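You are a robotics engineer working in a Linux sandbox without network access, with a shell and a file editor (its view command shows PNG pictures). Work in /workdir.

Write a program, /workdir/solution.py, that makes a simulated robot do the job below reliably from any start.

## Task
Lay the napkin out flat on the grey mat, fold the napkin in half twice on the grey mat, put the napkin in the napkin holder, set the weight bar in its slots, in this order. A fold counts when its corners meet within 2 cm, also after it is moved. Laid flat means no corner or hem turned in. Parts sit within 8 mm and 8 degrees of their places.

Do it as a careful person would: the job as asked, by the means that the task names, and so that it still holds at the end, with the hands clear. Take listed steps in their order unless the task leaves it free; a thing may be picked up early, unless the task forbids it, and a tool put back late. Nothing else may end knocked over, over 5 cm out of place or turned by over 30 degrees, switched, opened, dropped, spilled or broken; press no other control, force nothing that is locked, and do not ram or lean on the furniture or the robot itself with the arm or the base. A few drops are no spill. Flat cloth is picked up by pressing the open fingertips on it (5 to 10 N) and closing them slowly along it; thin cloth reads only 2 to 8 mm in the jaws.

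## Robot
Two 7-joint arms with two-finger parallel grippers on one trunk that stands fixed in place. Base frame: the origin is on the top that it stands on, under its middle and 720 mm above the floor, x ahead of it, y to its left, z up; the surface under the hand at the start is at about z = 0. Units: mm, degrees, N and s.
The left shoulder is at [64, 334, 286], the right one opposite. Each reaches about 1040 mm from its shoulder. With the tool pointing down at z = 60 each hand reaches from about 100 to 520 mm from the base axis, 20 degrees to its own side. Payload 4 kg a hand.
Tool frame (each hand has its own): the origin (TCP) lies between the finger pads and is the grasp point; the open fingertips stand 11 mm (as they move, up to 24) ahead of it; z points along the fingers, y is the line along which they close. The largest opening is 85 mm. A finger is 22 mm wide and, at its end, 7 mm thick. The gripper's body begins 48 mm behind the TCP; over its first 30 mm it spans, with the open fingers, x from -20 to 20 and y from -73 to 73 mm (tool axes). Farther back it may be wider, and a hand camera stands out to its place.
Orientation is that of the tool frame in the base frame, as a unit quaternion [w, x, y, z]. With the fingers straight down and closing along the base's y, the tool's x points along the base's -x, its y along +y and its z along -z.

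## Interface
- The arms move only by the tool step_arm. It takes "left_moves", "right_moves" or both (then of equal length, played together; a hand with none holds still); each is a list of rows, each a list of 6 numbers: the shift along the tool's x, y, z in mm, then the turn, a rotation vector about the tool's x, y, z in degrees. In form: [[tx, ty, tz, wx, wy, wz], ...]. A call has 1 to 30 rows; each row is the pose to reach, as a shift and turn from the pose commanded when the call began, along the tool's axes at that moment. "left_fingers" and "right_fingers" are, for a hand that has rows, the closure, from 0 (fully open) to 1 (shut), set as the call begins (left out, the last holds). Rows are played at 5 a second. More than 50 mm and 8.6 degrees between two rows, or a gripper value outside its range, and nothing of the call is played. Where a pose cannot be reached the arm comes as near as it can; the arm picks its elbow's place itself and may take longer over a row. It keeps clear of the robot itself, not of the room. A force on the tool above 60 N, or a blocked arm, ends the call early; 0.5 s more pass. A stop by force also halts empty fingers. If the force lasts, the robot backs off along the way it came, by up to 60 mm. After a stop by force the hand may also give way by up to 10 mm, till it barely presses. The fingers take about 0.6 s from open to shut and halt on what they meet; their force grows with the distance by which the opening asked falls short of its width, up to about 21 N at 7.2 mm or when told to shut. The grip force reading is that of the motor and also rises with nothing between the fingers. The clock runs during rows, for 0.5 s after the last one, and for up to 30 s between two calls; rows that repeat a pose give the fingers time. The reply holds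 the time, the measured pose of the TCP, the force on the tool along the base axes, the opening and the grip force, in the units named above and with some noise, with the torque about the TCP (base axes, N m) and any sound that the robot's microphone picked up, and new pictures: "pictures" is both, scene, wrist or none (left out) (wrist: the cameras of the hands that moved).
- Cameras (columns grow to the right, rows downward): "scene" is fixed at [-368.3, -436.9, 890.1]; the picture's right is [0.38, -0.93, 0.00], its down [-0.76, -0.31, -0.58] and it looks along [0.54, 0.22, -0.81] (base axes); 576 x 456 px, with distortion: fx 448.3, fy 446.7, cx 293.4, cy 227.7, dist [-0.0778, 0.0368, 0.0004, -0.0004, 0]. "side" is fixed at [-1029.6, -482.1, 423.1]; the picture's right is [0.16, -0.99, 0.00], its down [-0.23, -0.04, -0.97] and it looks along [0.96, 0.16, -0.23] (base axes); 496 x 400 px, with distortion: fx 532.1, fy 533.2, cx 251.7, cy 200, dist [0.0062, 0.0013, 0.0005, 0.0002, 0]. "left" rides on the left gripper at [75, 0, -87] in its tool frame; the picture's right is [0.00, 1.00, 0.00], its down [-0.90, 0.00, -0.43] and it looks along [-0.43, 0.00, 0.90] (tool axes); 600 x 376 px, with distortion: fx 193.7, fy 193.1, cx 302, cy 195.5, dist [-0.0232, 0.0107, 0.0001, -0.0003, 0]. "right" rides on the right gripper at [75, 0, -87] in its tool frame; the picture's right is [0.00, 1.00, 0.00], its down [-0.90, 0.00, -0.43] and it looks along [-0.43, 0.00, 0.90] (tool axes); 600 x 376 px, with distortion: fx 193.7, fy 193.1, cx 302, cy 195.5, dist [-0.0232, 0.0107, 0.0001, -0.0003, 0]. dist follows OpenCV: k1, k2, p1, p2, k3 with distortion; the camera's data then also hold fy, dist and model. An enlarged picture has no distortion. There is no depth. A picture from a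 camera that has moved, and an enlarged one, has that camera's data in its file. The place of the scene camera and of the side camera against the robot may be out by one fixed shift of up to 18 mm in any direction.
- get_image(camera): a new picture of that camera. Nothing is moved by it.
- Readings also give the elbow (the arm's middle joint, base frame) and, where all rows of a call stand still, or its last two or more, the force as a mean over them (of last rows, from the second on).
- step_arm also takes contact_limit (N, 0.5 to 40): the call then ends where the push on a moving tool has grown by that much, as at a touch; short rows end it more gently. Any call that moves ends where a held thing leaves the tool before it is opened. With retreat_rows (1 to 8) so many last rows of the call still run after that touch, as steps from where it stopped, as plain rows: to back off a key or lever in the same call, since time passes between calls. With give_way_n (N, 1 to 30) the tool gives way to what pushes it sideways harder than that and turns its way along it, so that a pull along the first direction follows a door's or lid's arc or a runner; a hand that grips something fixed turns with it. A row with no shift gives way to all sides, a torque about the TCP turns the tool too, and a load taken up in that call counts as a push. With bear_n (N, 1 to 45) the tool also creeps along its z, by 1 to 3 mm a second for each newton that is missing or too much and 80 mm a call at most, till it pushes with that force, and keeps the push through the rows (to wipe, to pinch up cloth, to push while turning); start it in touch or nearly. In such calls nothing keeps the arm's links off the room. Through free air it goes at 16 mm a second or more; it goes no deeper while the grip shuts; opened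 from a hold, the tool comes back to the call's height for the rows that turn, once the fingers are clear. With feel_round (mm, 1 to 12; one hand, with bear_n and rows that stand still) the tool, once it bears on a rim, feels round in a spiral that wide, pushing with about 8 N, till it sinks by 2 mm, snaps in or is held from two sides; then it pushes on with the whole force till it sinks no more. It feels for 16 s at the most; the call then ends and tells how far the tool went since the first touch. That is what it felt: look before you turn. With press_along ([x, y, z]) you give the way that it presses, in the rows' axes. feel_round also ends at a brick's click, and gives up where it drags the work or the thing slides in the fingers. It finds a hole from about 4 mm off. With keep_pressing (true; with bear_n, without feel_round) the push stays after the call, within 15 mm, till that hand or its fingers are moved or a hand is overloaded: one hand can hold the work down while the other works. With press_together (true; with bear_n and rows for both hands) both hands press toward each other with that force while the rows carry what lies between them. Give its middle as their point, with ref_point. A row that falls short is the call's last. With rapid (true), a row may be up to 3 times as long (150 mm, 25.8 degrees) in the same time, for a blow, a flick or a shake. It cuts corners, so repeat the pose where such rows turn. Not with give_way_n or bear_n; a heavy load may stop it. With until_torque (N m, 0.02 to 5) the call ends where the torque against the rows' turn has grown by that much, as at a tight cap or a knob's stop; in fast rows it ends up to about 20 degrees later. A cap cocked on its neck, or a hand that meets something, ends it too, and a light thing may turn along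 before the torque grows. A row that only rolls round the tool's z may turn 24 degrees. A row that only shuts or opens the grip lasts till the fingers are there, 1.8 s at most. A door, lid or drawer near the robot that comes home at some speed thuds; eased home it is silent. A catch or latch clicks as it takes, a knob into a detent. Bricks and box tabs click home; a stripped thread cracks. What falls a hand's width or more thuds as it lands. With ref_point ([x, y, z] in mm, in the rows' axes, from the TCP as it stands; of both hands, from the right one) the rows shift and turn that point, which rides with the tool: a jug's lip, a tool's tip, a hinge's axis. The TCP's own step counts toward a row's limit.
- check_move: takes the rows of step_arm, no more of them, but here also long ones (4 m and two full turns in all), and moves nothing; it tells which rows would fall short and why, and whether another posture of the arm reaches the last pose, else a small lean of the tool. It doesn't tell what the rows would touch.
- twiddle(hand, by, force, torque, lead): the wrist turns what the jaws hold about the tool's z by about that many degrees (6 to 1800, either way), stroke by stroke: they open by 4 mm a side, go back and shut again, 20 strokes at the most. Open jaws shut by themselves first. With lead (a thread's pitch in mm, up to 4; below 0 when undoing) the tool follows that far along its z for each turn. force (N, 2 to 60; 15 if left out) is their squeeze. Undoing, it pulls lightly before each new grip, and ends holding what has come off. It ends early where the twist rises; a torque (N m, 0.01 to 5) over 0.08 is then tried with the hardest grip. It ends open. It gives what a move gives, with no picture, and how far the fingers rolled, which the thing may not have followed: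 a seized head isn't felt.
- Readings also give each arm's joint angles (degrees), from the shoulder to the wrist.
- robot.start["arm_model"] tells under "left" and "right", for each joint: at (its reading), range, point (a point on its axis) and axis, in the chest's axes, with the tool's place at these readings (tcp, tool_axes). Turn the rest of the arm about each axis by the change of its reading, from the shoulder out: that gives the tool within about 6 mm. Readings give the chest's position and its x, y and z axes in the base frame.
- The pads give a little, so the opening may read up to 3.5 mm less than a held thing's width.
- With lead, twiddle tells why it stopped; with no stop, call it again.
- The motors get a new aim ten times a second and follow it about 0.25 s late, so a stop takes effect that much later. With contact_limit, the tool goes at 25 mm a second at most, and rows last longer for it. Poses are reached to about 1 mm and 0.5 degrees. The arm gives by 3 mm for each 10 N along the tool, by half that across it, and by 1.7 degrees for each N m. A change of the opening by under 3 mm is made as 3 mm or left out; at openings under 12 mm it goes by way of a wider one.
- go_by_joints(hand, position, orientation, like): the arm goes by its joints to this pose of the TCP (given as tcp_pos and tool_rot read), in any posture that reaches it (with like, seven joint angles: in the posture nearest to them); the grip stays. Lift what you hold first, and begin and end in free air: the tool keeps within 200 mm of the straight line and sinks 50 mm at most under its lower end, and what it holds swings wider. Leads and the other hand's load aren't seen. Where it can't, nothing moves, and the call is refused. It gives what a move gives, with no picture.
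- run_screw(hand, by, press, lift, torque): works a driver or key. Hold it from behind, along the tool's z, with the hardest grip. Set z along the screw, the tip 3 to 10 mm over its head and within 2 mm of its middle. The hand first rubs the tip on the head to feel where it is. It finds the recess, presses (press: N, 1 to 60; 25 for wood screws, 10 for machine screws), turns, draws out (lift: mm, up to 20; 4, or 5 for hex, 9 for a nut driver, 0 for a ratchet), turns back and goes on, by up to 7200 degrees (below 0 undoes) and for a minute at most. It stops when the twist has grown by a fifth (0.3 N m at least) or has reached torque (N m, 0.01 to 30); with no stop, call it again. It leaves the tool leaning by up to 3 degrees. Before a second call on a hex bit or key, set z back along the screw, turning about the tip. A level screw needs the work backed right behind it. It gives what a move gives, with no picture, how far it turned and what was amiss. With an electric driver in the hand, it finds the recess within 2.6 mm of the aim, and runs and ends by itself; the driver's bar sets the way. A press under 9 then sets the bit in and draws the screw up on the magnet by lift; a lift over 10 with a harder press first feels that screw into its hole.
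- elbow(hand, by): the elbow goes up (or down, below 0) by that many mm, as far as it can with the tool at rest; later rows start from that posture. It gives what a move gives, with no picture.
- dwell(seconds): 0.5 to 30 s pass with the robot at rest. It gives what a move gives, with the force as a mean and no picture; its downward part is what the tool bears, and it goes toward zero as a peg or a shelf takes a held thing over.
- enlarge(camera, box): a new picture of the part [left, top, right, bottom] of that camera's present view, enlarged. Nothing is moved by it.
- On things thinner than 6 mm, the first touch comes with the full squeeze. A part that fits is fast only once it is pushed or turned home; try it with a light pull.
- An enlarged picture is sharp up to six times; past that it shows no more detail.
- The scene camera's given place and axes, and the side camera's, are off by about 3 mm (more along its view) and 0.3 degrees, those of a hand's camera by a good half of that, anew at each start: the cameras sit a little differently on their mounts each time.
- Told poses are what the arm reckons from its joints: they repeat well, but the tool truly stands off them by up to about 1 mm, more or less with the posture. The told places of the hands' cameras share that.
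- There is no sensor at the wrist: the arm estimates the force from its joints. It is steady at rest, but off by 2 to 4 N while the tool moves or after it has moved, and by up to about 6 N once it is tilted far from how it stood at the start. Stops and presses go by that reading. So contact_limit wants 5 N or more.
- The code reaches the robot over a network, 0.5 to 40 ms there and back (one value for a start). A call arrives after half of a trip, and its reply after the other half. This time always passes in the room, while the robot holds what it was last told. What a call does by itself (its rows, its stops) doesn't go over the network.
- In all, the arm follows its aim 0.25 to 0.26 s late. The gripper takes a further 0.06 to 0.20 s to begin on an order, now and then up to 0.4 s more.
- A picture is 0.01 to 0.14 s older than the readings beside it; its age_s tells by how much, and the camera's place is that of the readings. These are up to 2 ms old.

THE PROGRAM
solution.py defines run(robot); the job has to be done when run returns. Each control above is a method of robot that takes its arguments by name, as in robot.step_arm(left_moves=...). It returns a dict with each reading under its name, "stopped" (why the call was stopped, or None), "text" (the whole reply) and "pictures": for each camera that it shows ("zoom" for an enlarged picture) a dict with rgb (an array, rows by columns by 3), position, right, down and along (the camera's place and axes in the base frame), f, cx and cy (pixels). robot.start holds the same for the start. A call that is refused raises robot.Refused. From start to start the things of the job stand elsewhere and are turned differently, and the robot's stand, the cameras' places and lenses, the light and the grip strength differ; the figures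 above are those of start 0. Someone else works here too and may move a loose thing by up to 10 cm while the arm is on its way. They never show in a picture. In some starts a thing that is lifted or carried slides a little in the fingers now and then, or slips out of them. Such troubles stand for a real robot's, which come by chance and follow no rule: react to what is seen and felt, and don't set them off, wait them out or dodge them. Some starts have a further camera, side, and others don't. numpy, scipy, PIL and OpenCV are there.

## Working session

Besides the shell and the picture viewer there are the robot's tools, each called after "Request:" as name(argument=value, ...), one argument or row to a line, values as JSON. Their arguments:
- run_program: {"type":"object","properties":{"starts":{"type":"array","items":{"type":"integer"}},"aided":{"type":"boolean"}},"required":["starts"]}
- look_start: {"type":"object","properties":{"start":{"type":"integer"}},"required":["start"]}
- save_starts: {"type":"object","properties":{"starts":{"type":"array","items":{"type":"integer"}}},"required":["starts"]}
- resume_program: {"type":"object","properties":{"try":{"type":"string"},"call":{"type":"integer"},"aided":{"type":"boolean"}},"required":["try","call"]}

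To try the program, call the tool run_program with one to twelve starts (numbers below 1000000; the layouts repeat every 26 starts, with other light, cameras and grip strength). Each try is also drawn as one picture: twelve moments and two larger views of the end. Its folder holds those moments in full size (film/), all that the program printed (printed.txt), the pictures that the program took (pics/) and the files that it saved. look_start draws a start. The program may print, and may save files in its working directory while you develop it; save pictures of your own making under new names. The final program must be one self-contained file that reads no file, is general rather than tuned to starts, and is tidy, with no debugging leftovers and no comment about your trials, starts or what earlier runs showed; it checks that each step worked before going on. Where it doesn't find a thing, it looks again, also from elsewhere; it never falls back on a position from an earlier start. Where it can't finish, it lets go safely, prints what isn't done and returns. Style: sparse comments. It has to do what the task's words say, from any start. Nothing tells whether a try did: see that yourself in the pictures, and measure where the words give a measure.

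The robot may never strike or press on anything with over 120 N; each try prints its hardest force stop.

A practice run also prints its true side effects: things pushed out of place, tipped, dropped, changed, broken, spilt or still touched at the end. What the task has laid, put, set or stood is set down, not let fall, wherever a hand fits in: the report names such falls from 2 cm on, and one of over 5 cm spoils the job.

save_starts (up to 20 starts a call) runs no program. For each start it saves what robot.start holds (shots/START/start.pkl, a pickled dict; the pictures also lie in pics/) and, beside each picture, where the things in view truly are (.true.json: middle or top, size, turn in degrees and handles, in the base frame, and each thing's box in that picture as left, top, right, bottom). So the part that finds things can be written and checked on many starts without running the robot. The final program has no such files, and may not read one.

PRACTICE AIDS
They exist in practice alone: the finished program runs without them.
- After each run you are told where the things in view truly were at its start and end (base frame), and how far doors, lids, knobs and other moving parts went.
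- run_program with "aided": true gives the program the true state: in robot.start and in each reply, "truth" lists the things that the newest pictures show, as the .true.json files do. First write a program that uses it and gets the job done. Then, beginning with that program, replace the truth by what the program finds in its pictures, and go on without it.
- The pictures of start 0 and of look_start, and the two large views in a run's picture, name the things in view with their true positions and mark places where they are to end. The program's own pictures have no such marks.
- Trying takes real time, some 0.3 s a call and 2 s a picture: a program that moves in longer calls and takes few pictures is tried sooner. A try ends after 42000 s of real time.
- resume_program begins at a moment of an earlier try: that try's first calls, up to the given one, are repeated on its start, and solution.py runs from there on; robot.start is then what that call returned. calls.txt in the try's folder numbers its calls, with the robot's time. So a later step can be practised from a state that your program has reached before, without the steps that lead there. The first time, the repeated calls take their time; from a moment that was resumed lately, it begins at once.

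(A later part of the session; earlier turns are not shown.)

View /workdir/w/m0.png

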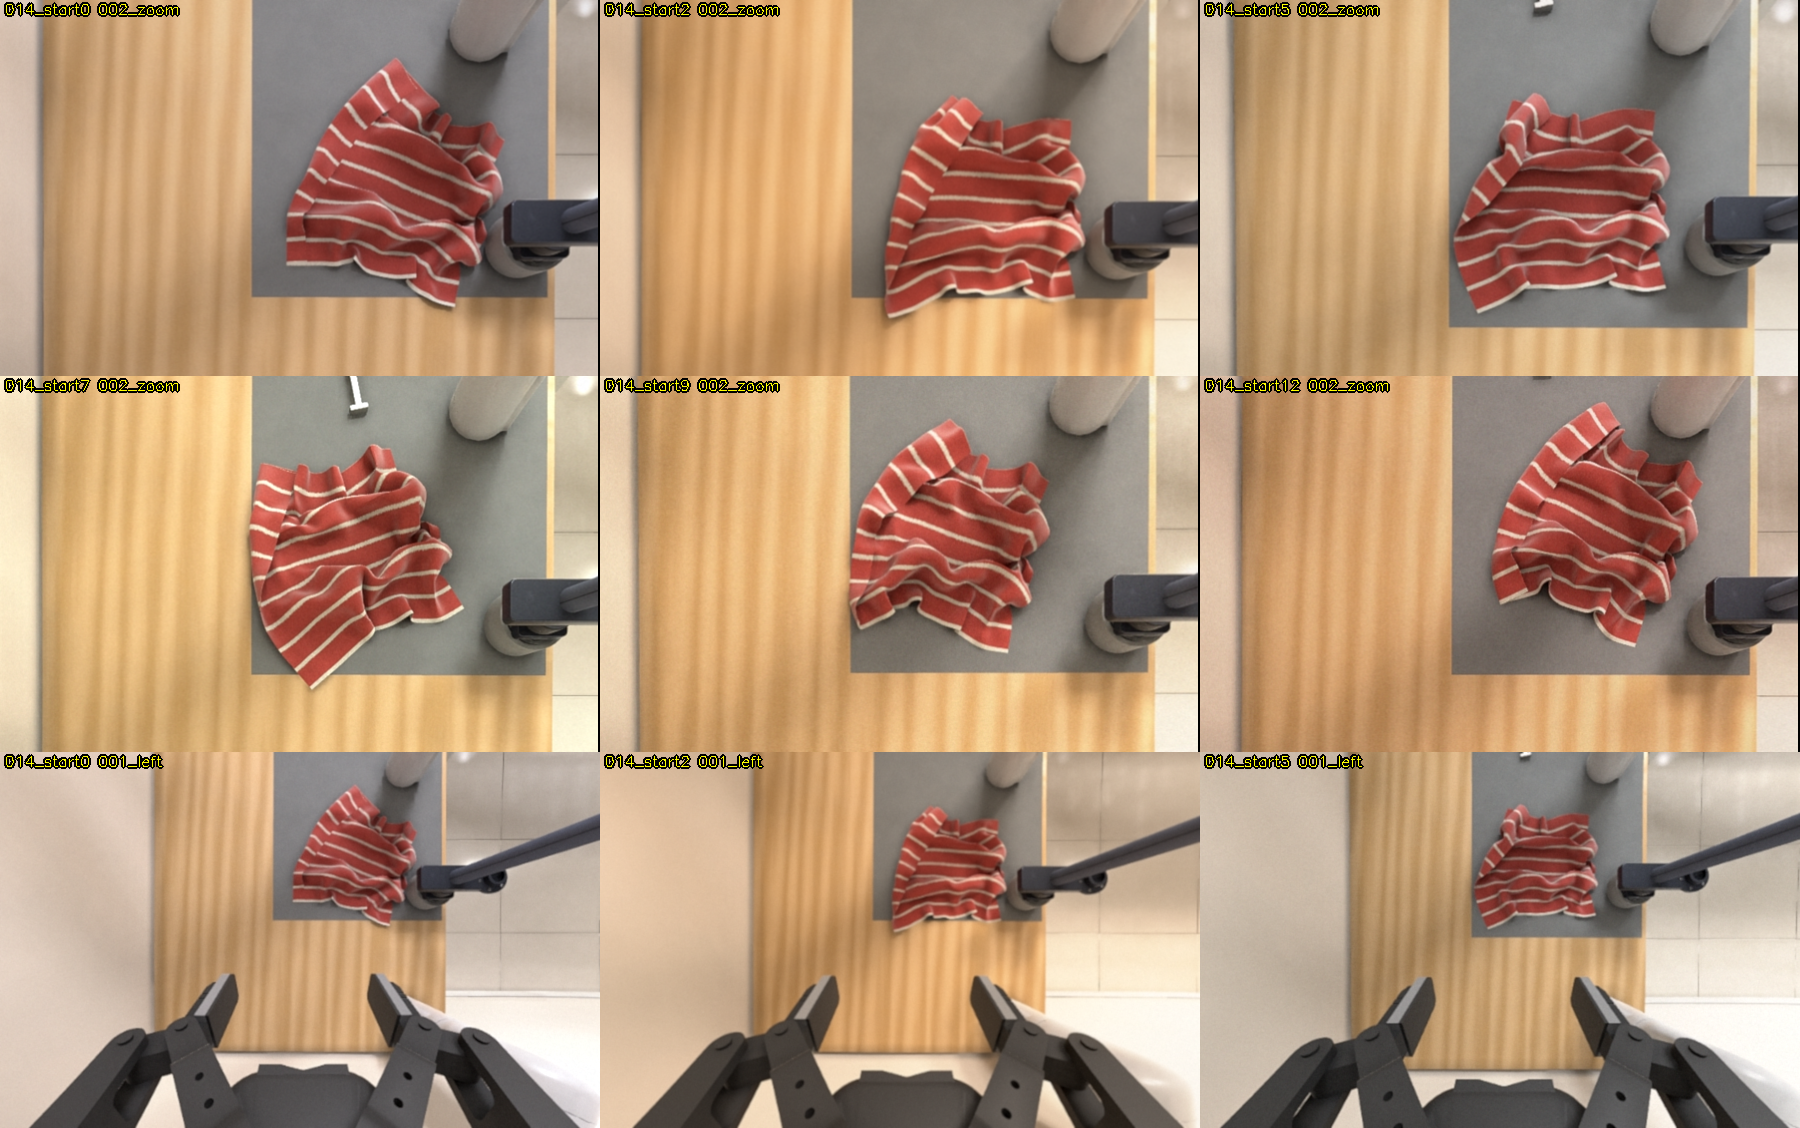

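View /workdir/w/m1.png

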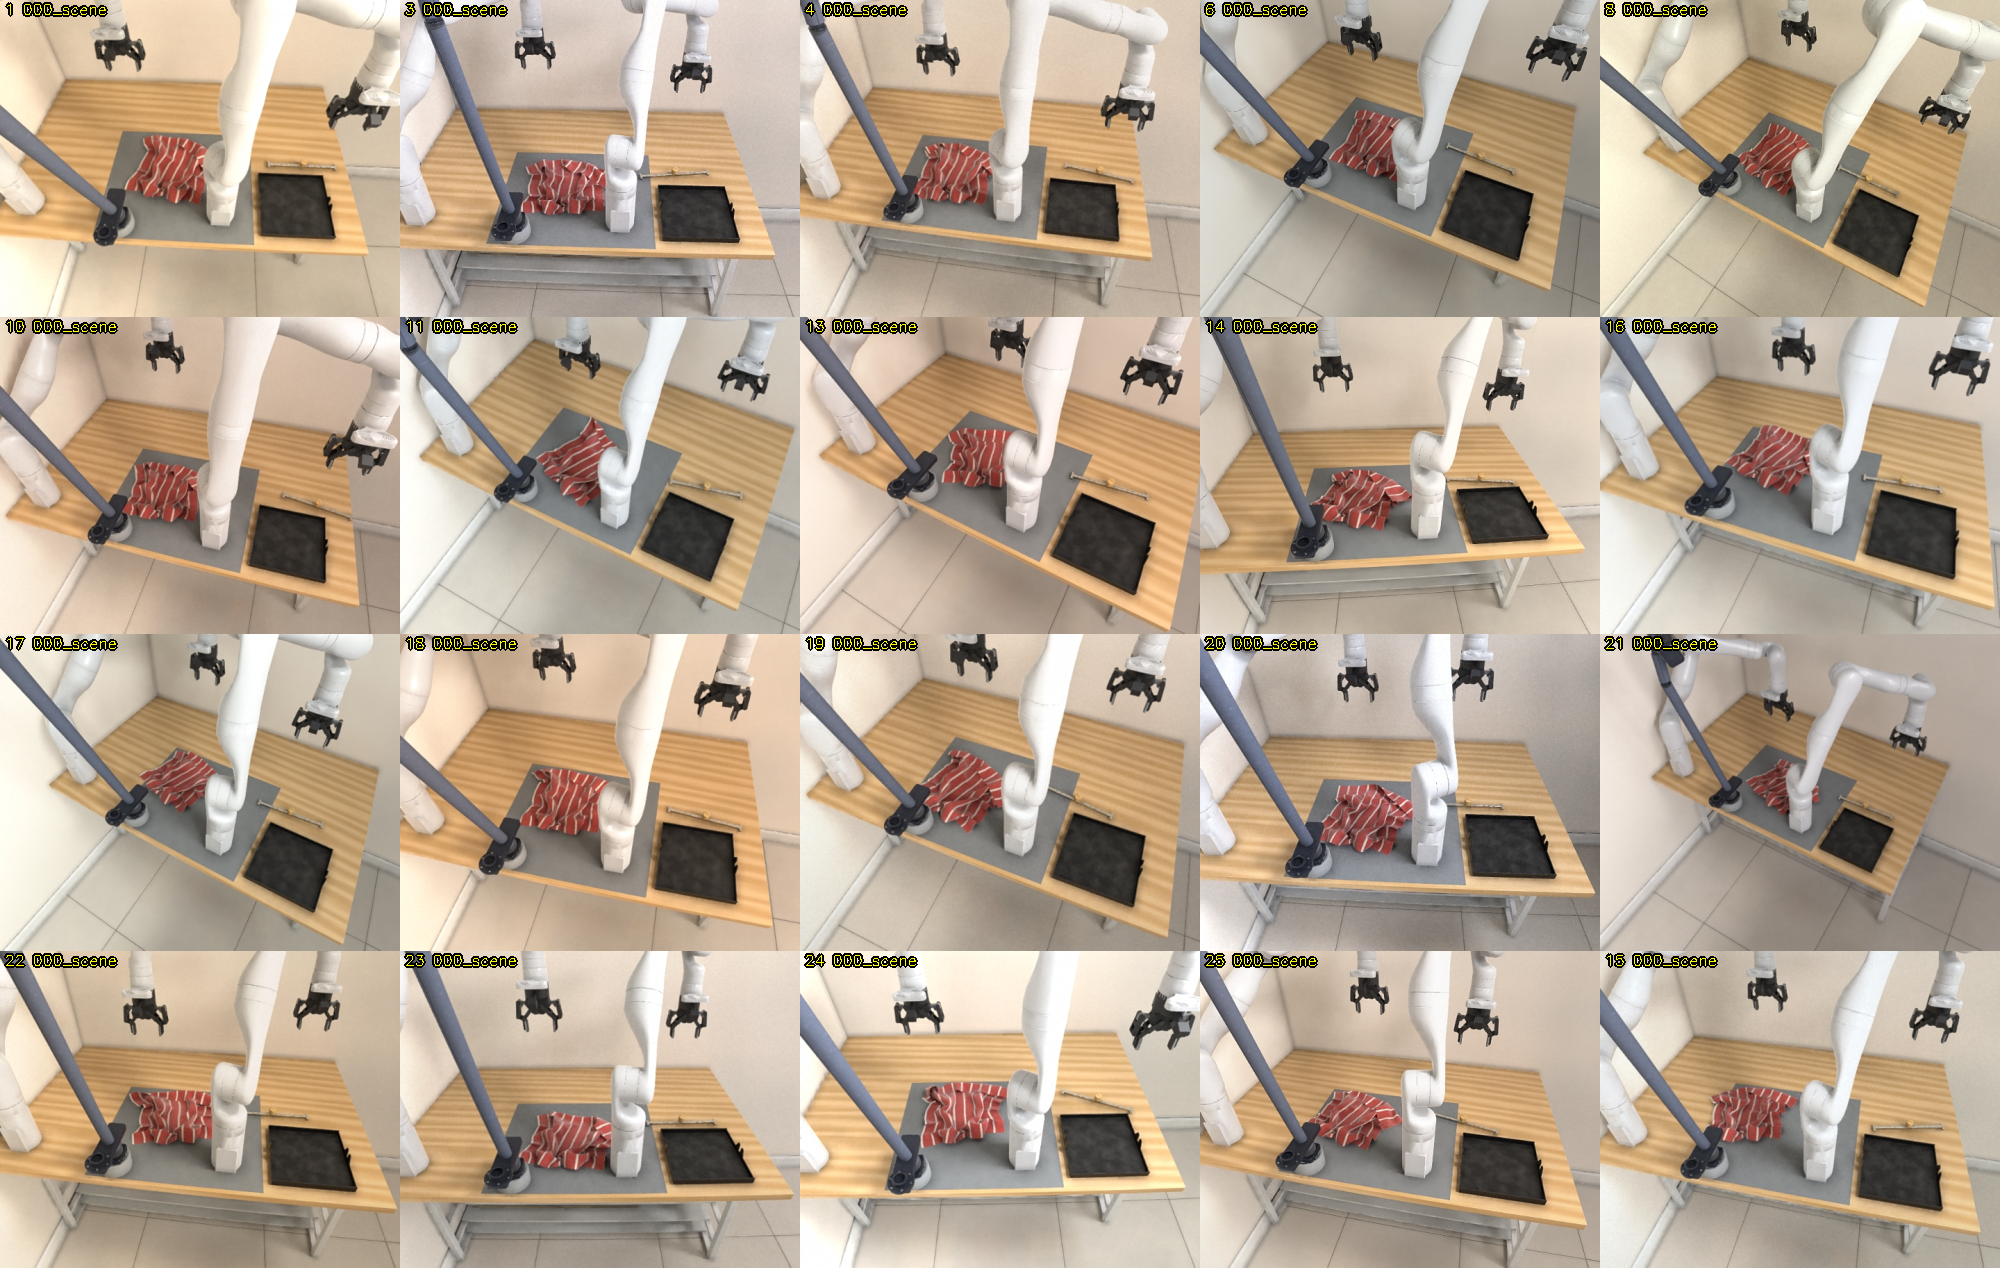

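```bash
cd /workdir; cut -c1-230 runs/007_start15/printed.txt | tail -32; sed -n '/^def run/,$p' runs/007_start15/solution.py; cut -c1-220 runs/013_start15/printed.txt | tail -20;  sed -n '/^def run/,$p' runs/013_start15/solution.py; cut -c1-220 runs/012_start15/printed.txt | tail -12;  sed -n '/^def run/,$p' runs/012_start15/solution.py
```

```text
touch 49.0 real 51  ('l', [480.2, 58.0, 341.4], 0.0, 2.5, 21.2) ('r', [480.9, -258.8, 340.2], 1.7, 2.0, 21.8)
   own [[466, 62, 302], [469, -267, 305], [497, -279, 4], [515, 76, 1]] 0.12 329.0 [500.0, -95.0, 168.0]
lay 51.4 real 61  ('l', [334.1, 59.5, 151.8], -0.4, 2.5, 21.7) ('r', [330.2, -259.5, 151.4], 1.3, 2.0, 22.0)
   own [[308, 59, 118], [307, -267, 122], [496, -277, 10], [510, 76, 12]] 0.48 142.0 [405.0, -95.0, 37.0]
lay 53.1 real 69  ('l', [201.6, 60.5, 50.3], -0.8, 2.5, 21.5) ('r', [200.8, -258.7, 52.0], 1.3, 2.0, 22.0)
   own [[168, 64, 25], [171, -266, 29], [497, -285, 10], [502, 75, 13]] 0.84 44.0 [339.0, -98.0, 6.0]
lay 54.4 real 74  ('l', [142.5, 60.4, 31.9], -1.2, 2.5, 22.1) ('r', [141.0, -259.0, 34.8], 0.0, 2.0, 21.6)
   own [[109, 61, 6], [111, -266, 12], [470, -288, 9], [475, 82, 13]] 0.94 26.0 [296.0, -96.0, 2.0]
open 57.2 real 83  ('l', [143.6, 55.9, 32.0], -1.3, 47.3, 0.1) ('r', [140.9, -254.2, 34.9], 0.8, 47.3, 0.0)
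   own [[106, 82, 1], [105, -269, 5], [469, -288, 9], [473, 82, 13]] 0.96 17.0 [294.0, -96.0, 1.0]
up 58.6 real 84  ('l', [196.9, 69.1, 128.6], -1.4, 47.3, 0.0) ('r', [200.2, -265.0, 128.4], 0.9, 47.3, 0.1)
   own [[106, 82, 1], [105, -269, 5], [469, -288, 9], [473, 82, 13]] 0.96 17.0 [294.0, -96.0, 1.0]
look 62.0 real 87  ('l', [328.7, -102.4, 329.3], -1.3, 47.3, 0.0) ('r', [400.5, -481.2, 248.0], 0.8, 47.3, 0.1)
   own [[106, 82, 1], [105, -269, 5], [469, -288, 9], [473, 82, 13]] 0.96 17.0 [294.0, -96.0, 1.0]
def run(robot):
    g = Rig(robot)
    d=158
    snap(g,'side','side',(450,-100,250),330)
    r=g.go({'left':((480,-100+d,340),down()),'right':((480,-100-d,340),down())},step=35); brief(r,'touch')
    snap(g,'side','side',(450,-100,250),330)
    R=lean(0,180,20)
    r=g.go({'left':((330,-100+d,150),R),'right':((330,-100-d,150),R)},step=30); brief(r,'lay')
    snap(g,'scene','scene',(350,-100,50),330)
    R=lean(0,180,35)
    r=g.go({'left':((200,-100+d,50),R),'right':((200,-100-d,50),R)},step=30); brief(r,'lay')
    r=g.go({'left':((140,-100+d,32),R),'right':((140,-100-d,32),R)},step=20); brief(r,'lay')
    snap(g,'l','left'); snap(g,'r','right')
    r=hold(g,['left','right'],3,fingers={'left':0.45,'right':0.45}); brief(r,'open')
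    r=g.go({'left':((200,-100+d,130),R),'right':((200,-100-d,130),R)}); brief(r,'up')
    snap(g,'l','left'); snap(g,'r','right')
    r=g.go({'left':((300,-100+d,230),R),'right':((350,-400,230),down())})
    look(g,'top')
bear 66.6 real 7  l[128, -150, 21] F[1, 2, 7] w50.7 r[400, -480, 248] F[0, 2, 0] w47.3 | own [[106,82,1],[105,-270,5],[469,-288,9],[473,82,13]] 0.96 17.0
close 72.3 real 27  l[128, -151, 25] F[-1, 2, 7] w2.5 r[400, -480, 248] F[0, 2, 0] w47.3 | own [[97,76,1],[97,-253,3],[467,-289,9],[469,82,13]] 0.94 17.0
lift 73.0 real 31  l[129, -150, 37] F[-1, 1, 0] w2.5 r[400, -481, 248] F[0, 2, 0] w47.3 | own [[97,76,1],[96,-249,3],[467,-289,9],[469,82,13]] 0.94 26.0
lift 74.2 real 36  l[128, -150, 92] F[1, 2, -1] w2.5 r[400, -481, 248] F[0, 2, 0] w47.3 | own [[86,65,1],[88,-212,1],[452,-291,9],[456,79,13]] 0.88 82.0
free 78.4 real 51  l[113, -150, 83] F[0, 1, -1] w50.7 r[400, -480, 248] F[0, 2, 0] w47.3 | own [[85,72,1],[91,-240,4],[444,-290,9],[455,75,13]] 0.91 27.0
bear 82.0 real 56  l[110, -149, 12] F[0, 2, 8] w85.7 r[400, -481, 248] F[0, 2, 0] w47.3 | own [[85,72,1],[91,-240,4],[444,-290,9],[455,75,13]] 0.91 27.0
close 87.7 real 79  l[110, -149, 25] F[0, 3, 7] w4.5 r[400, -481, 248] F[0, 2, 0] w47.3 | own [[67,31,1],[85,-199,17],[434,-292,8],[436,75,13]] 0.82 32.0
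lift 89.0 real 85  l[110, -148, 36] F[0, 1, 0] w2.8 r[400, -481, 248] F[0, 2, 0] w47.3 | own [[68,34,1],[89,-203,2],[432,-292,8],[437,75,13]] 0.82 42.0
lift 90.1 real 90  l[110, -149, 92] F[0, 1, -2] w2.8 r[400, -481, 248] F[0, 2, 0] w47.3 | own [[61,29,1],[83,-141,10],[407,-291,8],[430,69,13]] 0.75 97.0
free 94.5 real 106  l[95, -149, 82] F[0, 1, 0] w85.1 r[400, -481, 248] F[0, 2, 0] w47.3 | own [[61,37,1],[89,-181,1],[408,-290,8],[430,69,13]] 0.79 33.0
bear 97.9 real 111  l[98, -150, 22] F[1, 2, 8] w51.2 r[400, -481, 248] F[0, 2, 0] w47.3 | own [[61,37,1],[90,-183,0],[408,-290,8],[430,69,13]] 0.79 34.0
close 99.4 real 116  l[98, -152, 24] F[1, 1, 8] w36.4 r[400, -481, 248] F[0, 2, 0] w47.3 | own [[59,33,1],[88,-179,0],[409,-290,8],[429,69,13]] 0.79 35.0
close 100.7 real 120  l[98, -152, 25] F[0, -1, 6] w24.4 r[400, -480, 248] F[0, 2, 0] w47.3 | own [[57,26,1],[87,-173,0],[409,-291,7],[426,70,13]] 0.78 36.0
close 102.3 real 125  l[98, -151, 25] F[0, -1, 6] w12.3 r[400, -481, 248] F[0, 2, 0] w47.3 | own [[54,19,1],[85,-167,0],[409,-291,8],[423,71,13]] 0.78 37.0
close 108.0 real 148  l[98, -150, 25] F[0, 1, 8] w3.1 r[400, -481, 248] F[0, 2, 0] w47.3 | own [[51,13,1],[84,-166,1],[410,-290,8],[418,72,13]] 0.77 40.0
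lift 108.7 real 152  l[97, -150, 36] F[1, 0, 0] w2.8 r[400, -481, 248] F[0, 2, 0] w47.3 | own [[52,19,1],[84,-165,1],[410,-291,8],[419,72,13]] 0.77 51.0
lift 109.8 real 157  l[98, -150, 96] F[0, 1, -1] w2.8 r[400, -481, 248] F[0, 2, 0] w47.3 | own [[50,19,1],[88,-125,44],[387,-289,8],[416,67,13]] 0.73 109.0
free 113.2 real 167  l[83, -150, 85] F[1, 1, -1] w50.4 r[400, -481, 248] F[0, 2, 0] w47.3 | own [[50,30,1],[87,-183,1],[387,-289,8],[417,66,13]] 0.76 38.0
def run(robot):
    g = Rig(robot)
    R=down(15); h='left'
    for w,steps,y in((50,1,-150),(85,1,-150),(50,4,-150)):
        C=np.array(nap(g.last)['own_corners']); x=(C[0,0]+C[1,0])/2+22
        g.go({h:((x,y,80),R)},fingers={h:clo(w)})
        g.go({h:((x,y,26 if w<60 else 16),R)},step=20)
        r=hold(g,[h],3,bear_n=7); brief(r,'bear')
        for k in range(1,steps+1):
            r=hold(g,[h],2,bear_n=7,fingers={h:clo(w*(1-k/steps))}); brief(r,'close')
            if k==2: snap(g,'half','side',(x,y,15),45)
        snap(g,'shut%d'%w,'side',(x,y,15),45)
        p=g.cmd[h][0].copy()
        r=g.go({h:(p+[0,0,15],None)},step=15); brief(r,'lift')
        snap(g,'lift%d'%w,'side',(x,y,25),45)
        r=g.go({h:(p+[0,0,70],None)},step=25); brief(r,'lift')
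        snap(g,'lift%d'%w,'side',(x,y,75),45)
        r=g.go({h:(p+[-15,0,1],None)},step=25)
        r=hold(g,[h],2,fingers={h:clo(w)})
        r=g.go({h:(p+[-15,0,60],None)}); brief(r,'free')
bear 68.4 real 9  l[292, 42, 22] F[0, 1, 10] w50.1 r[289, -235, 25] F[3, 3, 2] w51.2 | own [[106,82,1],[105,-269,5],[469,-288,9],[473,82,13]] 0.96 17.0
slack 69.8 real 12  l[292, 42, 22] F[-1, 1, 8] w50.1 r[288, -235, 24] F[1, 3, 4] w49.6 | own [[106,82,1],[105,-269,5],[469,-288,9],[473,82,13]] 0.96 17.0
close 75.5 real 37  l[292, 42, 25] F[1, 1, 6] w3.6 r[289, -235, 27] F[1, 3, 6] w6.4 | own [[138,106,1],[117,-265,3],[447,-290,10],[452,81,13]] 0.86 20.0
stopped stopped in row 3 (right hand): the held thing left the tool; the commanded pose is now the measured one
lift 76.6 real 43 stopped in row 3 (right hand): the held thing left the tool; l[291, 41, 85] F[0, 0, -1] w2.0 r[287, -234, 87] F[-1, 0, 1] w0.0 | own [[149,117,1],[116,-256,3],[445,-277,10],[421,90,13]] 0.82 78.0
hang 78.9 real 55  l[226, 40, 214] F[0, 1, -1] w2.0 r[226, -238, 213] F[1, 2, 1] w0.0 | own [[222,88,34],[115,-159,4],[412,-119,10],[206,27,32]] 0.41 207.0
lay 81.6 real 69  l[309, 40, 112] F[-1, 1, -1] w2.0 r[310, -238, 112] F[0, 1, 1] w0.0 | own [[238,83,1],[114,-159,4],[412,-119,9],[246,75,11]] 0.43 106.0
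lay 83.5 real 80  l[405, 39, 34] F[0, 1, -1] w2.0 r[406, -238, 33] F[1, 2, 0] w0.0 | own [[258,110,2],[107,-136,3],[415,-119,9],[272,67,9]] 0.47 45.0
open 84.8 real 85  l[404, 39, 34] F[0, 0, -2] w20.7 r[405, -238, 33] F[1, 2, 1] w20.7 | own [[257,110,1],[107,-136,3],[415,-119,9],[272,67,8]] 0.48 45.0
up 86.5 real 88  l[437, 39, 143] F[0, 2, 0] w20.7 r[438, -238, 143] F[0, 1, -1] w20.7 | own [[257,110,1],[107,-136,3],[415,-119,9],[272,67,8]] 0.48 45.0
look 92.5 real 93  l[380, -99, 251] F[0, 0, -1] w85.1 r[400, -480, 250] F[0, 2, 3] w85.1 | own [[257,110,1],[107,-136,3],[415,-119,9],[272,67,8]] 0.48 45.0
def run(robot):
    g = Rig(robot)
    RL,RR=down(90),lean(90,270,12)
    r=g.go({'left':((300,40,120),RL),'right':((310,-240,120),RR)},fingers={'left':0.4,'right':0.4})
    pinch4(g,{'left':(np.array([291,42.]),RL),'right':(np.array([287,-240.]),RR)},w=50,slack=0)
    zoomw(g,'l','left',tipof(g,'left'),50); zoomw(g,'r','right',tipof(g,'right'),50)
    yl,yr=tipof(g,'left')[1]-2,tipof(g,'right')[1]+2
    K=lambda *ks:{'left':[((x,yl,z),lean(90,180,t)) for x,z,t in ks],'right':[((x,yr,z),lean(90,180,t)) for x,z,t in ks]}
    r=through(g,{'left':[((291,yl,100),RL)],'right':[((287,yr,100),RR)]}); brief(r,'lift')
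    snap(g,'side','side',(280,-100,80),260)
    r=through(g,K((260,190,10),(220,190,15))); brief(r,'hang')
    snap(g,'side','side',(280,-100,80),260)
    r=through(g,K((225,160,15),(260,135,20),(300,90,25))); brief(r,'lay')
    snap(g,'scene','scene',(280,-100,80),260)
    r=through(g,K((360,35,35),(390,15,40))); brief(r,'lay')
    snap(g,'side','side',(280,-100,80),260)
    r=hold(g,['left','right'],3,fingers={'left':0.75,'right':0.75}); brief(r,'open')
    r=through(g,K((430,45,40),(430,120,20))); brief(r,'up')
    snap(g,'side','side',(280,-100,30),260)
    r=g.go({'left':((380,60,230),down()),'right':((400,-400,230),down())},fingers={'left':0,'right':0})
    look(g,'top',(380,-100,250),10)
```

```bash
mkdir -p /workdir/src && cd /workdir && cat > src/a_core.py <<'EOF'
"""Lay a napkin flat, fold it twice, put it in its holder and set the weight bar on it."""
from itertools import combinations

import cv2
import numpy as np
from scipy.spatial.transform import Rotation

HANDS = ('left', 'right')
TIP = 24.0                                 # shut fingertips ahead of the TCP
WRIST = 333.0                              # wrist behind the shut fingertips
CAMERA = np.array([75.0, 0.0, -87.0])      # hand camera in the tool frame
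OPENING = 85.0
BASES = {'left': np.array([60.0, 330.0]), 'right': np.array([60.0, -330.0])}
BASE_RADIUS = 46.0                         # of the arms' feet and of the trunk's foot
SIDE = 374.0                               # of the napkin


class Failed(Exception):
    pass


def unit(v):
    v = np.asarray(v, float)
    return v / max(np.linalg.norm(v), 1e-9)


def heading(v):
    return float(np.degrees(np.arctan2(v[1], v[0])))


def direction(degrees):
    return np.array([np.cos(np.radians(degrees)), np.sin(np.radians(degrees))])


def left_of(v):
    return np.array([-v[1], v[0]])


def wrap(degrees, low, period=180.0):
    return (degrees - low) % period + low


def at(p, z):
    return np.array([p[0], p[1], z], float)


def tool(yaw, toward=180.0, lean=0.0):
    """Fingers down, closing along the heading yaw + 90, their tips swung to the heading `toward`."""
    axis = at(-left_of(direction(toward)), 0)
    turn = Rotation.from_rotvec(axis * lean, degrees=True) * Rotation.from_euler('z', yaw, degrees=True)
    return turn.as_matrix() @ np.diag([-1.0, 1.0, -1.0])


def reachable(hand, p, yaw, free=False):
    """The most upright tool that reaches p; unless free, it leans only about its closing axis."""
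    out = np.asarray(p[:2]) - BASES[hand]
    back = unit(out) if free else direction(yaw) * np.sign(direction(yaw) @ out)
    for lean in range(0, 41):
        if np.linalg.norm(out + back * WRIST * np.sin(np.radians(lean))) > 268:
            return tool(yaw, heading(-back), lean)
    return None


def touch_height(R, opening):
    """Height of the shut fingertips' place at which the fingers meet the table."""
    drawn_back = np.interp(opening, [0, 40, 50, 65, 85], [0, 0, 1.5, 5, 12])
    return 11 * abs(R[2, 0]) + (7 + opening / 2) * abs(R[2, 1]) + drawn_back * R[2, 2]


class Arms:
    """Moves the hands; a pose is (place of the shut fingertips, rotation matrix)."""

    def __init__(self, robot):
        self.robot = robot
        self.now = robot.start

    def pose(self, hand):
        w, x, y, z = self.now[hand + '_tool_rot']
        R = Rotation.from_quat([x, y, z, w]).as_matrix()
        return np.array(self.now[hand + '_tcp_pos'], float) + TIP * R[:, 2], R

    def tip(self, hand):
        return self.pose(hand)[0]

    def width(self, hand):
        return self.now[hand + '_grip_width']

    def force(self, hand):
        return np.array(self.now[hand + '_wrist_force'], float)

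    def step(self, rows, opening=None, **options):
        for hand, moves in rows.items():
            options[hand + '_moves'] = moves
            if opening is not None:
                options[hand + '_fingers'] = float(1 - opening / OPENING)
        self.now = self.robot.step_arm(**options)
        return not self.now['stopped']

    def stay(self, hands, rows=1, **options):
        return self.step({hand: [[0.0] * 6] * rows for hand in hands}, **options)

    def move(self, routes, pace=44.0, **options):
        """Takes each hand through its list of poses, in step with the other. False if it was stopped."""
        paths = {hand: [self.pose(hand)] for hand in routes}
        for leg in range(max(map(len, routes.values()))):
            legs, count = {}, 1
            for hand, route in routes.items():
                p0, R0 = paths[hand][-1]
                p1, R1 = route[min(leg, len(route) - 1)]
                turn = Rotation.from_matrix(R0.T @ R1).as_rotvec()
                legs[hand] = p0, p1 - p0, R0, turn
                count = max(count, np.linalg.norm(p1 - p0) / pace, np.degrees(np.linalg.norm(turn)) / 7.8)
            count = int(np.ceil(count))
            for hand, (p0, shift, R0, turn) in legs.items():
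                paths[hand] += [(p0 + shift * k / count, R0 @ Rotation.from_rotvec(turn * k / count).as_matrix())
                                for k in range(1, count + 1)]
        total = len(next(iter(paths.values())))
        for first in range(1, total, 30):
            rows = {hand: self.rows(hand, path[first:first + 30]) for hand, path in paths.items()}
            if not self.step(rows, **options):
                return False
        return True

    def rows(self, hand, path):
        p0, R0 = self.pose(hand)
        return [[*map(float, R0.T @ (p - TIP * R[:, 2] - p0 + TIP * R0[:, 2])),
                 *map(float, Rotation.from_matrix(R0.T @ R).as_rotvec(degrees=True))] for p, R in path]

    def shift(self, shifts, **options):
        return self.move({hand: [(self.tip(hand) + d, self.pose(hand)[1])] for hand, d in shifts.items()}, **options)


def camera_pose(place, R):
    return np.asarray(place, float) - R @ CAMERA + TIP * R[:, 2], R


EOF
cat > src/b_see.py <<'EOF'
def project(picture, points):
    axes = np.array([picture['right'], picture['down'], picture['along']], float)
    q = (np.asarray(points, float) - picture['position']) @ axes.T
    x, y = (q[..., i] / np.maximum(q[..., 2], 1e-3) for i in (0, 1))
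    if picture.get('dist') is not None:
        k1, k2, p1, p2, k3 = picture['dist']
        r2 = np.minimum(x * x + y * y, 6.0)
        k = 1 + r2 * (k1 + r2 * (k2 + r2 * k3))
        x, y = (x * k + 2 * p1 * x * y + p2 * (r2 + 2 * x * x), y * k + p1 * (r2 + 2 * y * y) + 2 * p2 * x * y)
    return np.stack([picture['cx'] + picture['f'] * x, picture['cy'] + picture.get('fy', picture['f']) * y], -1)


def disc(radius):
    return cv2.getStructuringElement(cv2.MORPH_ELLIPSE, (2 * int(radius) + 1,) * 2)


def opened(mask, radius):
    return cv2.morphologyEx(mask.astype(np.uint8), cv2.MORPH_OPEN, disc(radius)) > 0


def closed(mask, radius):
    return cv2.morphologyEx(mask.astype(np.uint8), cv2.MORPH_CLOSE, disc(radius)) > 0


def grown(mask, radius):
    return cv2.dilate(mask.astype(np.uint8), disc(radius)) > 0


def largest(mask):
    count, labels, stats, _ = cv2.connectedComponentsWithStats(mask.astype(np.uint8))
    return labels == 1 + np.argmax(stats[1:, cv2.CC_STAT_AREA]) if count > 1 else mask


class Plan:
    """A picture redrawn as seen from straight above, on a level plane; rows run along x, columns along y."""

    def __init__(self, picture, low, high, z=0.0, cell=1.5):
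        self.low, self.cell = np.array(low, float), cell
        x, y = np.meshgrid(np.arange(low[0], high[0], cell), np.arange(low[1], high[1], cell), indexing='ij')
        self.xy = np.stack([x, y], -1)
        uv = project(picture, np.stack([x, y, np.full_like(x, z)], -1)).astype(np.float32)
        height, width = picture['rgb'].shape[:2]
        self.uv = uv
        self.seen = (uv > 1).all(-1) & (uv < [width - 2, height - 2]).all(-1)
        self.rgb = cv2.remap(np.asarray(picture['rgb'], np.float32), uv[..., 0], uv[..., 1], cv2.INTER_LINEAR,
                             borderMode=cv2.BORDER_REPLICATE) + 4

    def outline(self, mask):
        contours, _ = cv2.findContours(mask.astype(np.uint8), cv2.RETR_EXTERNAL, cv2.CHAIN_APPROX_NONE)
        return max(contours, key=len)[:, 0, ::-1] * self.cell + self.low

    def red(self):
        r, g, b = np.log(cv2.GaussianBlur(self.rgb, (0, 0), 0.7)).transpose(2, 0, 1)
        return (r + b - 2 * g > 0.26) & (r - g > 0.3) & (r > np.log(35)) & self.seen

    def cloth(self):
        """The red cloth together with its light stripes."""
        red = opened(self.red(), 1)
        blue = cv2.GaussianBlur(self.rgb[..., 2], (0, 0), 0.7)
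        stripes = blue > 1.2 * cv2.morphologyEx(blue, cv2.MORPH_OPEN, disc(10 / self.cell))
        stripes &= grown(red, 10 / self.cell) & self.seen & (self.rgb[..., 2] > 0.62 * self.rgb[..., 0])
        return opened(closed(red | stripes, 4.5 / self.cell), 4.5 / self.cell)


def polygon_area(points):
    x, y = points[..., 0], points[..., 1]
    return (x * np.roll(y, -1, -1) - y * np.roll(x, -1, -1)).sum(-1) / 2


class Cloth:
    """The napkin's outline. Corners go near-left, near-right, far-right, far-left; side i starts at corner i."""

    def __init__(self, plan, mask):
        self.outline = plan.outline(mask)
        if polygon_area(self.outline) < 0:
            self.outline = self.outline[::-1]
        self.area = polygon_area(self.outline)
        self.contour = self.outline.astype(np.float32)
        hull = cv2.approxPolyDP(cv2.convexHull(self.contour), 2.0, True)[:, 0].astype(float)
        if len(hull) < 4:
            hull = cv2.convexHull(self.contour)[:, 0].astype(float)
        fours = hull[np.array(list(combinations(range(len(hull)), 4)))]
        four = fours[np.argmax(np.abs(polygon_area(fours)))]
        if polygon_area(four) < 0:
            four = four[::-1]
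        sides = np.array([unit(v) for v in np.roll(four, -1, 0) - four])
        self.corners = np.roll(four, -np.argmax(np.roll(sides[:, 1], 2) - sides[:, 1]), 0)
        self.lengths = np.linalg.norm(np.roll(self.corners, -1, 0) - self.corners, axis=1)
        self.centre = self.corners.mean(0)
        self.lines = [self.fit_side(i) for i in range(4)]
        self.square = np.array([self.crossing(self.lines[i - 1], self.lines[i]) for i in range(4)])

    def side_points(self, i):
        a, b = (np.argmin(np.linalg.norm(self.outline - self.corners[k % 4], axis=1)) for k in (i, i + 1))
        return np.roll(self.outline, -a, 0)[:(b - a) % len(self.outline) + 1]

    def fit_side(self, i):
        points = self.side_points(i)
        trim = len(points) // 20
        line = cv2.fitLine(points[trim:len(points) - trim].astype(np.float32), cv2.DIST_HUBER, 1.5, 0.01, 0.01)[:, 0]
        along = line[:2] * np.sign(line[:2] @ (points[-1] - points[0]))
        return line[2:].astype(float), along.astype(float)

    @staticmethod
    def crossing(a, b):
        t = np.linalg.lstsq(np.array([a[1], -b[1]]).T, b[0] - a[0], rcond=1e-2)[0]
        return a[0] + t[0] * a[1]

    def depth(self, p):
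        """How far p lies inside the outline."""
        return cv2.pointPolygonTest(self.contour, (float(p[0]), float(p[1])), True)

    def inside(self, p, depth):
        """The first point from p toward the middle that lies so deep inside the outline."""
        way = unit(self.centre - p)
        for t in np.arange(0, np.linalg.norm(self.centre - p), 2.0):
            if self.depth(p + t * way) >= depth:
                return p + t * way
        return self.centre

    def hem(self, corner, side, reach=70.0):
        """The direction in which a side leaves one of its corners."""
        points = self.side_points(side)
        near = np.linalg.norm(points - self.corners[corner], axis=1) < reach
        return unit(points[near].mean(0) - self.corners[corner])


EOF
cat > w/t_seg.py <<'EOF'
import sys,pickle,time
exec(open('/workdir/src/a_core.py').read()+open('/workdir/src/b_see.py').read())
ims=[]
for s in (0,2,5,7,9,12):
    k=pickle.load(open(f'/workdir/runs/014_start{s}/keep.pkl','rb'))
    t=time.time()
    P=Plan(k['zl']['pictures']['zoom'],(-40,-420),(700,300),2)
    m=largest(P.cloth()); c=Cloth(P,m); print(time.time()-t, c.area/SIDE**2, c.corners.round().tolist())
    tr=[t for t in k['a']['truth'] if t['name']=='napkin'][0]; print('   ',tr['lies_open'],tr['own_corners'])
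    im=np.clip(P.rgb,0,255).astype(np.uint8)[...,::-1].copy()
    px=lambda p:tuple(int(v) for v in ((np.array(p[:2])-P.low)/P.cell)[::-1])
    for p in c.outline: im[px(p)[::-1]]=(0,255,0)
    for i,p in enumerate(c.corners): cv2.circle(im,px(p),3+i,(255,0,0),1)
    ims.append(im[::-1,::-1][150:,80:440])
cv2.imwrite('/workdir/w/a.png',cv2.resize(np.vstack([np.hstack(ims[:3]),np.hstack(ims[3:])]),None,fx=1.5,fy=1.5))
EOF
python3 w/t_seg.py
```

```text
0.03931140899658203 0.5632238554147959 [[102.0, 94.0], [26.0, -158.0], [196.0, -282.0], [356.0, 30.0]]
    0.57 [[99.0, 96.0, 8.0], [20.0, -163.0, 1.0], [156.0, -241.0, 4.0], [326.0, 29.0, 2.0]]
0.036481618881225586 0.5530818367697103 [[65.0, 78.0], [74.0, -194.0], [302.0, -184.0], [348.0, 111.0]]
    0.56 [[65.0, 79.0, 1.0], [72.0, -196.0, 1.0], [211.0, -198.0, 12.0], [352.0, 112.0, 24.0]]
0.03022909164428711 0.5702935099659698 [[80.0, 66.0], [100.0, -204.0], [316.0, -219.0], [368.0, 104.0]]
    0.56 [[85.0, 71.0, 14.0], [97.0, -201.0, 1.0], [256.0, -192.0, 2.0], [367.0, 108.0, 3.0]]
0.02797722816467285 0.5607868755183162 [[83.0, -24.0], [198.0, -266.0], [394.0, -240.0], [316.0, 102.0]]
    0.58 [[80.0, -24.0, 1.0], [197.0, -272.0, 1.0], [341.0, -230.0, 4.0], [317.0, 104.0, 4.0]]
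0.02667403221130371 0.5176450927964769 [[173.0, 50.0], [110.0, -210.0], [341.0, -252.0], [400.0, 12.0]]
    0.51 [[169.0, 49.0, 1.0], [106.0, -214.0, 1.0], [229.0, -245.0, 19.0], [394.0, 11.0, 32.0]]
0.02268218994140625 0.5290176656467157 [[130.0, 36.0], [26.0, -216.0], [200.0, -332.0], [344.0, -51.0]]
    0.53 [[129.0, 37.0, 1.0], [25.0, -216.0, 1.0], [153.0, -303.0, 2.0], [294.0, -48.0, 3.0]]
```

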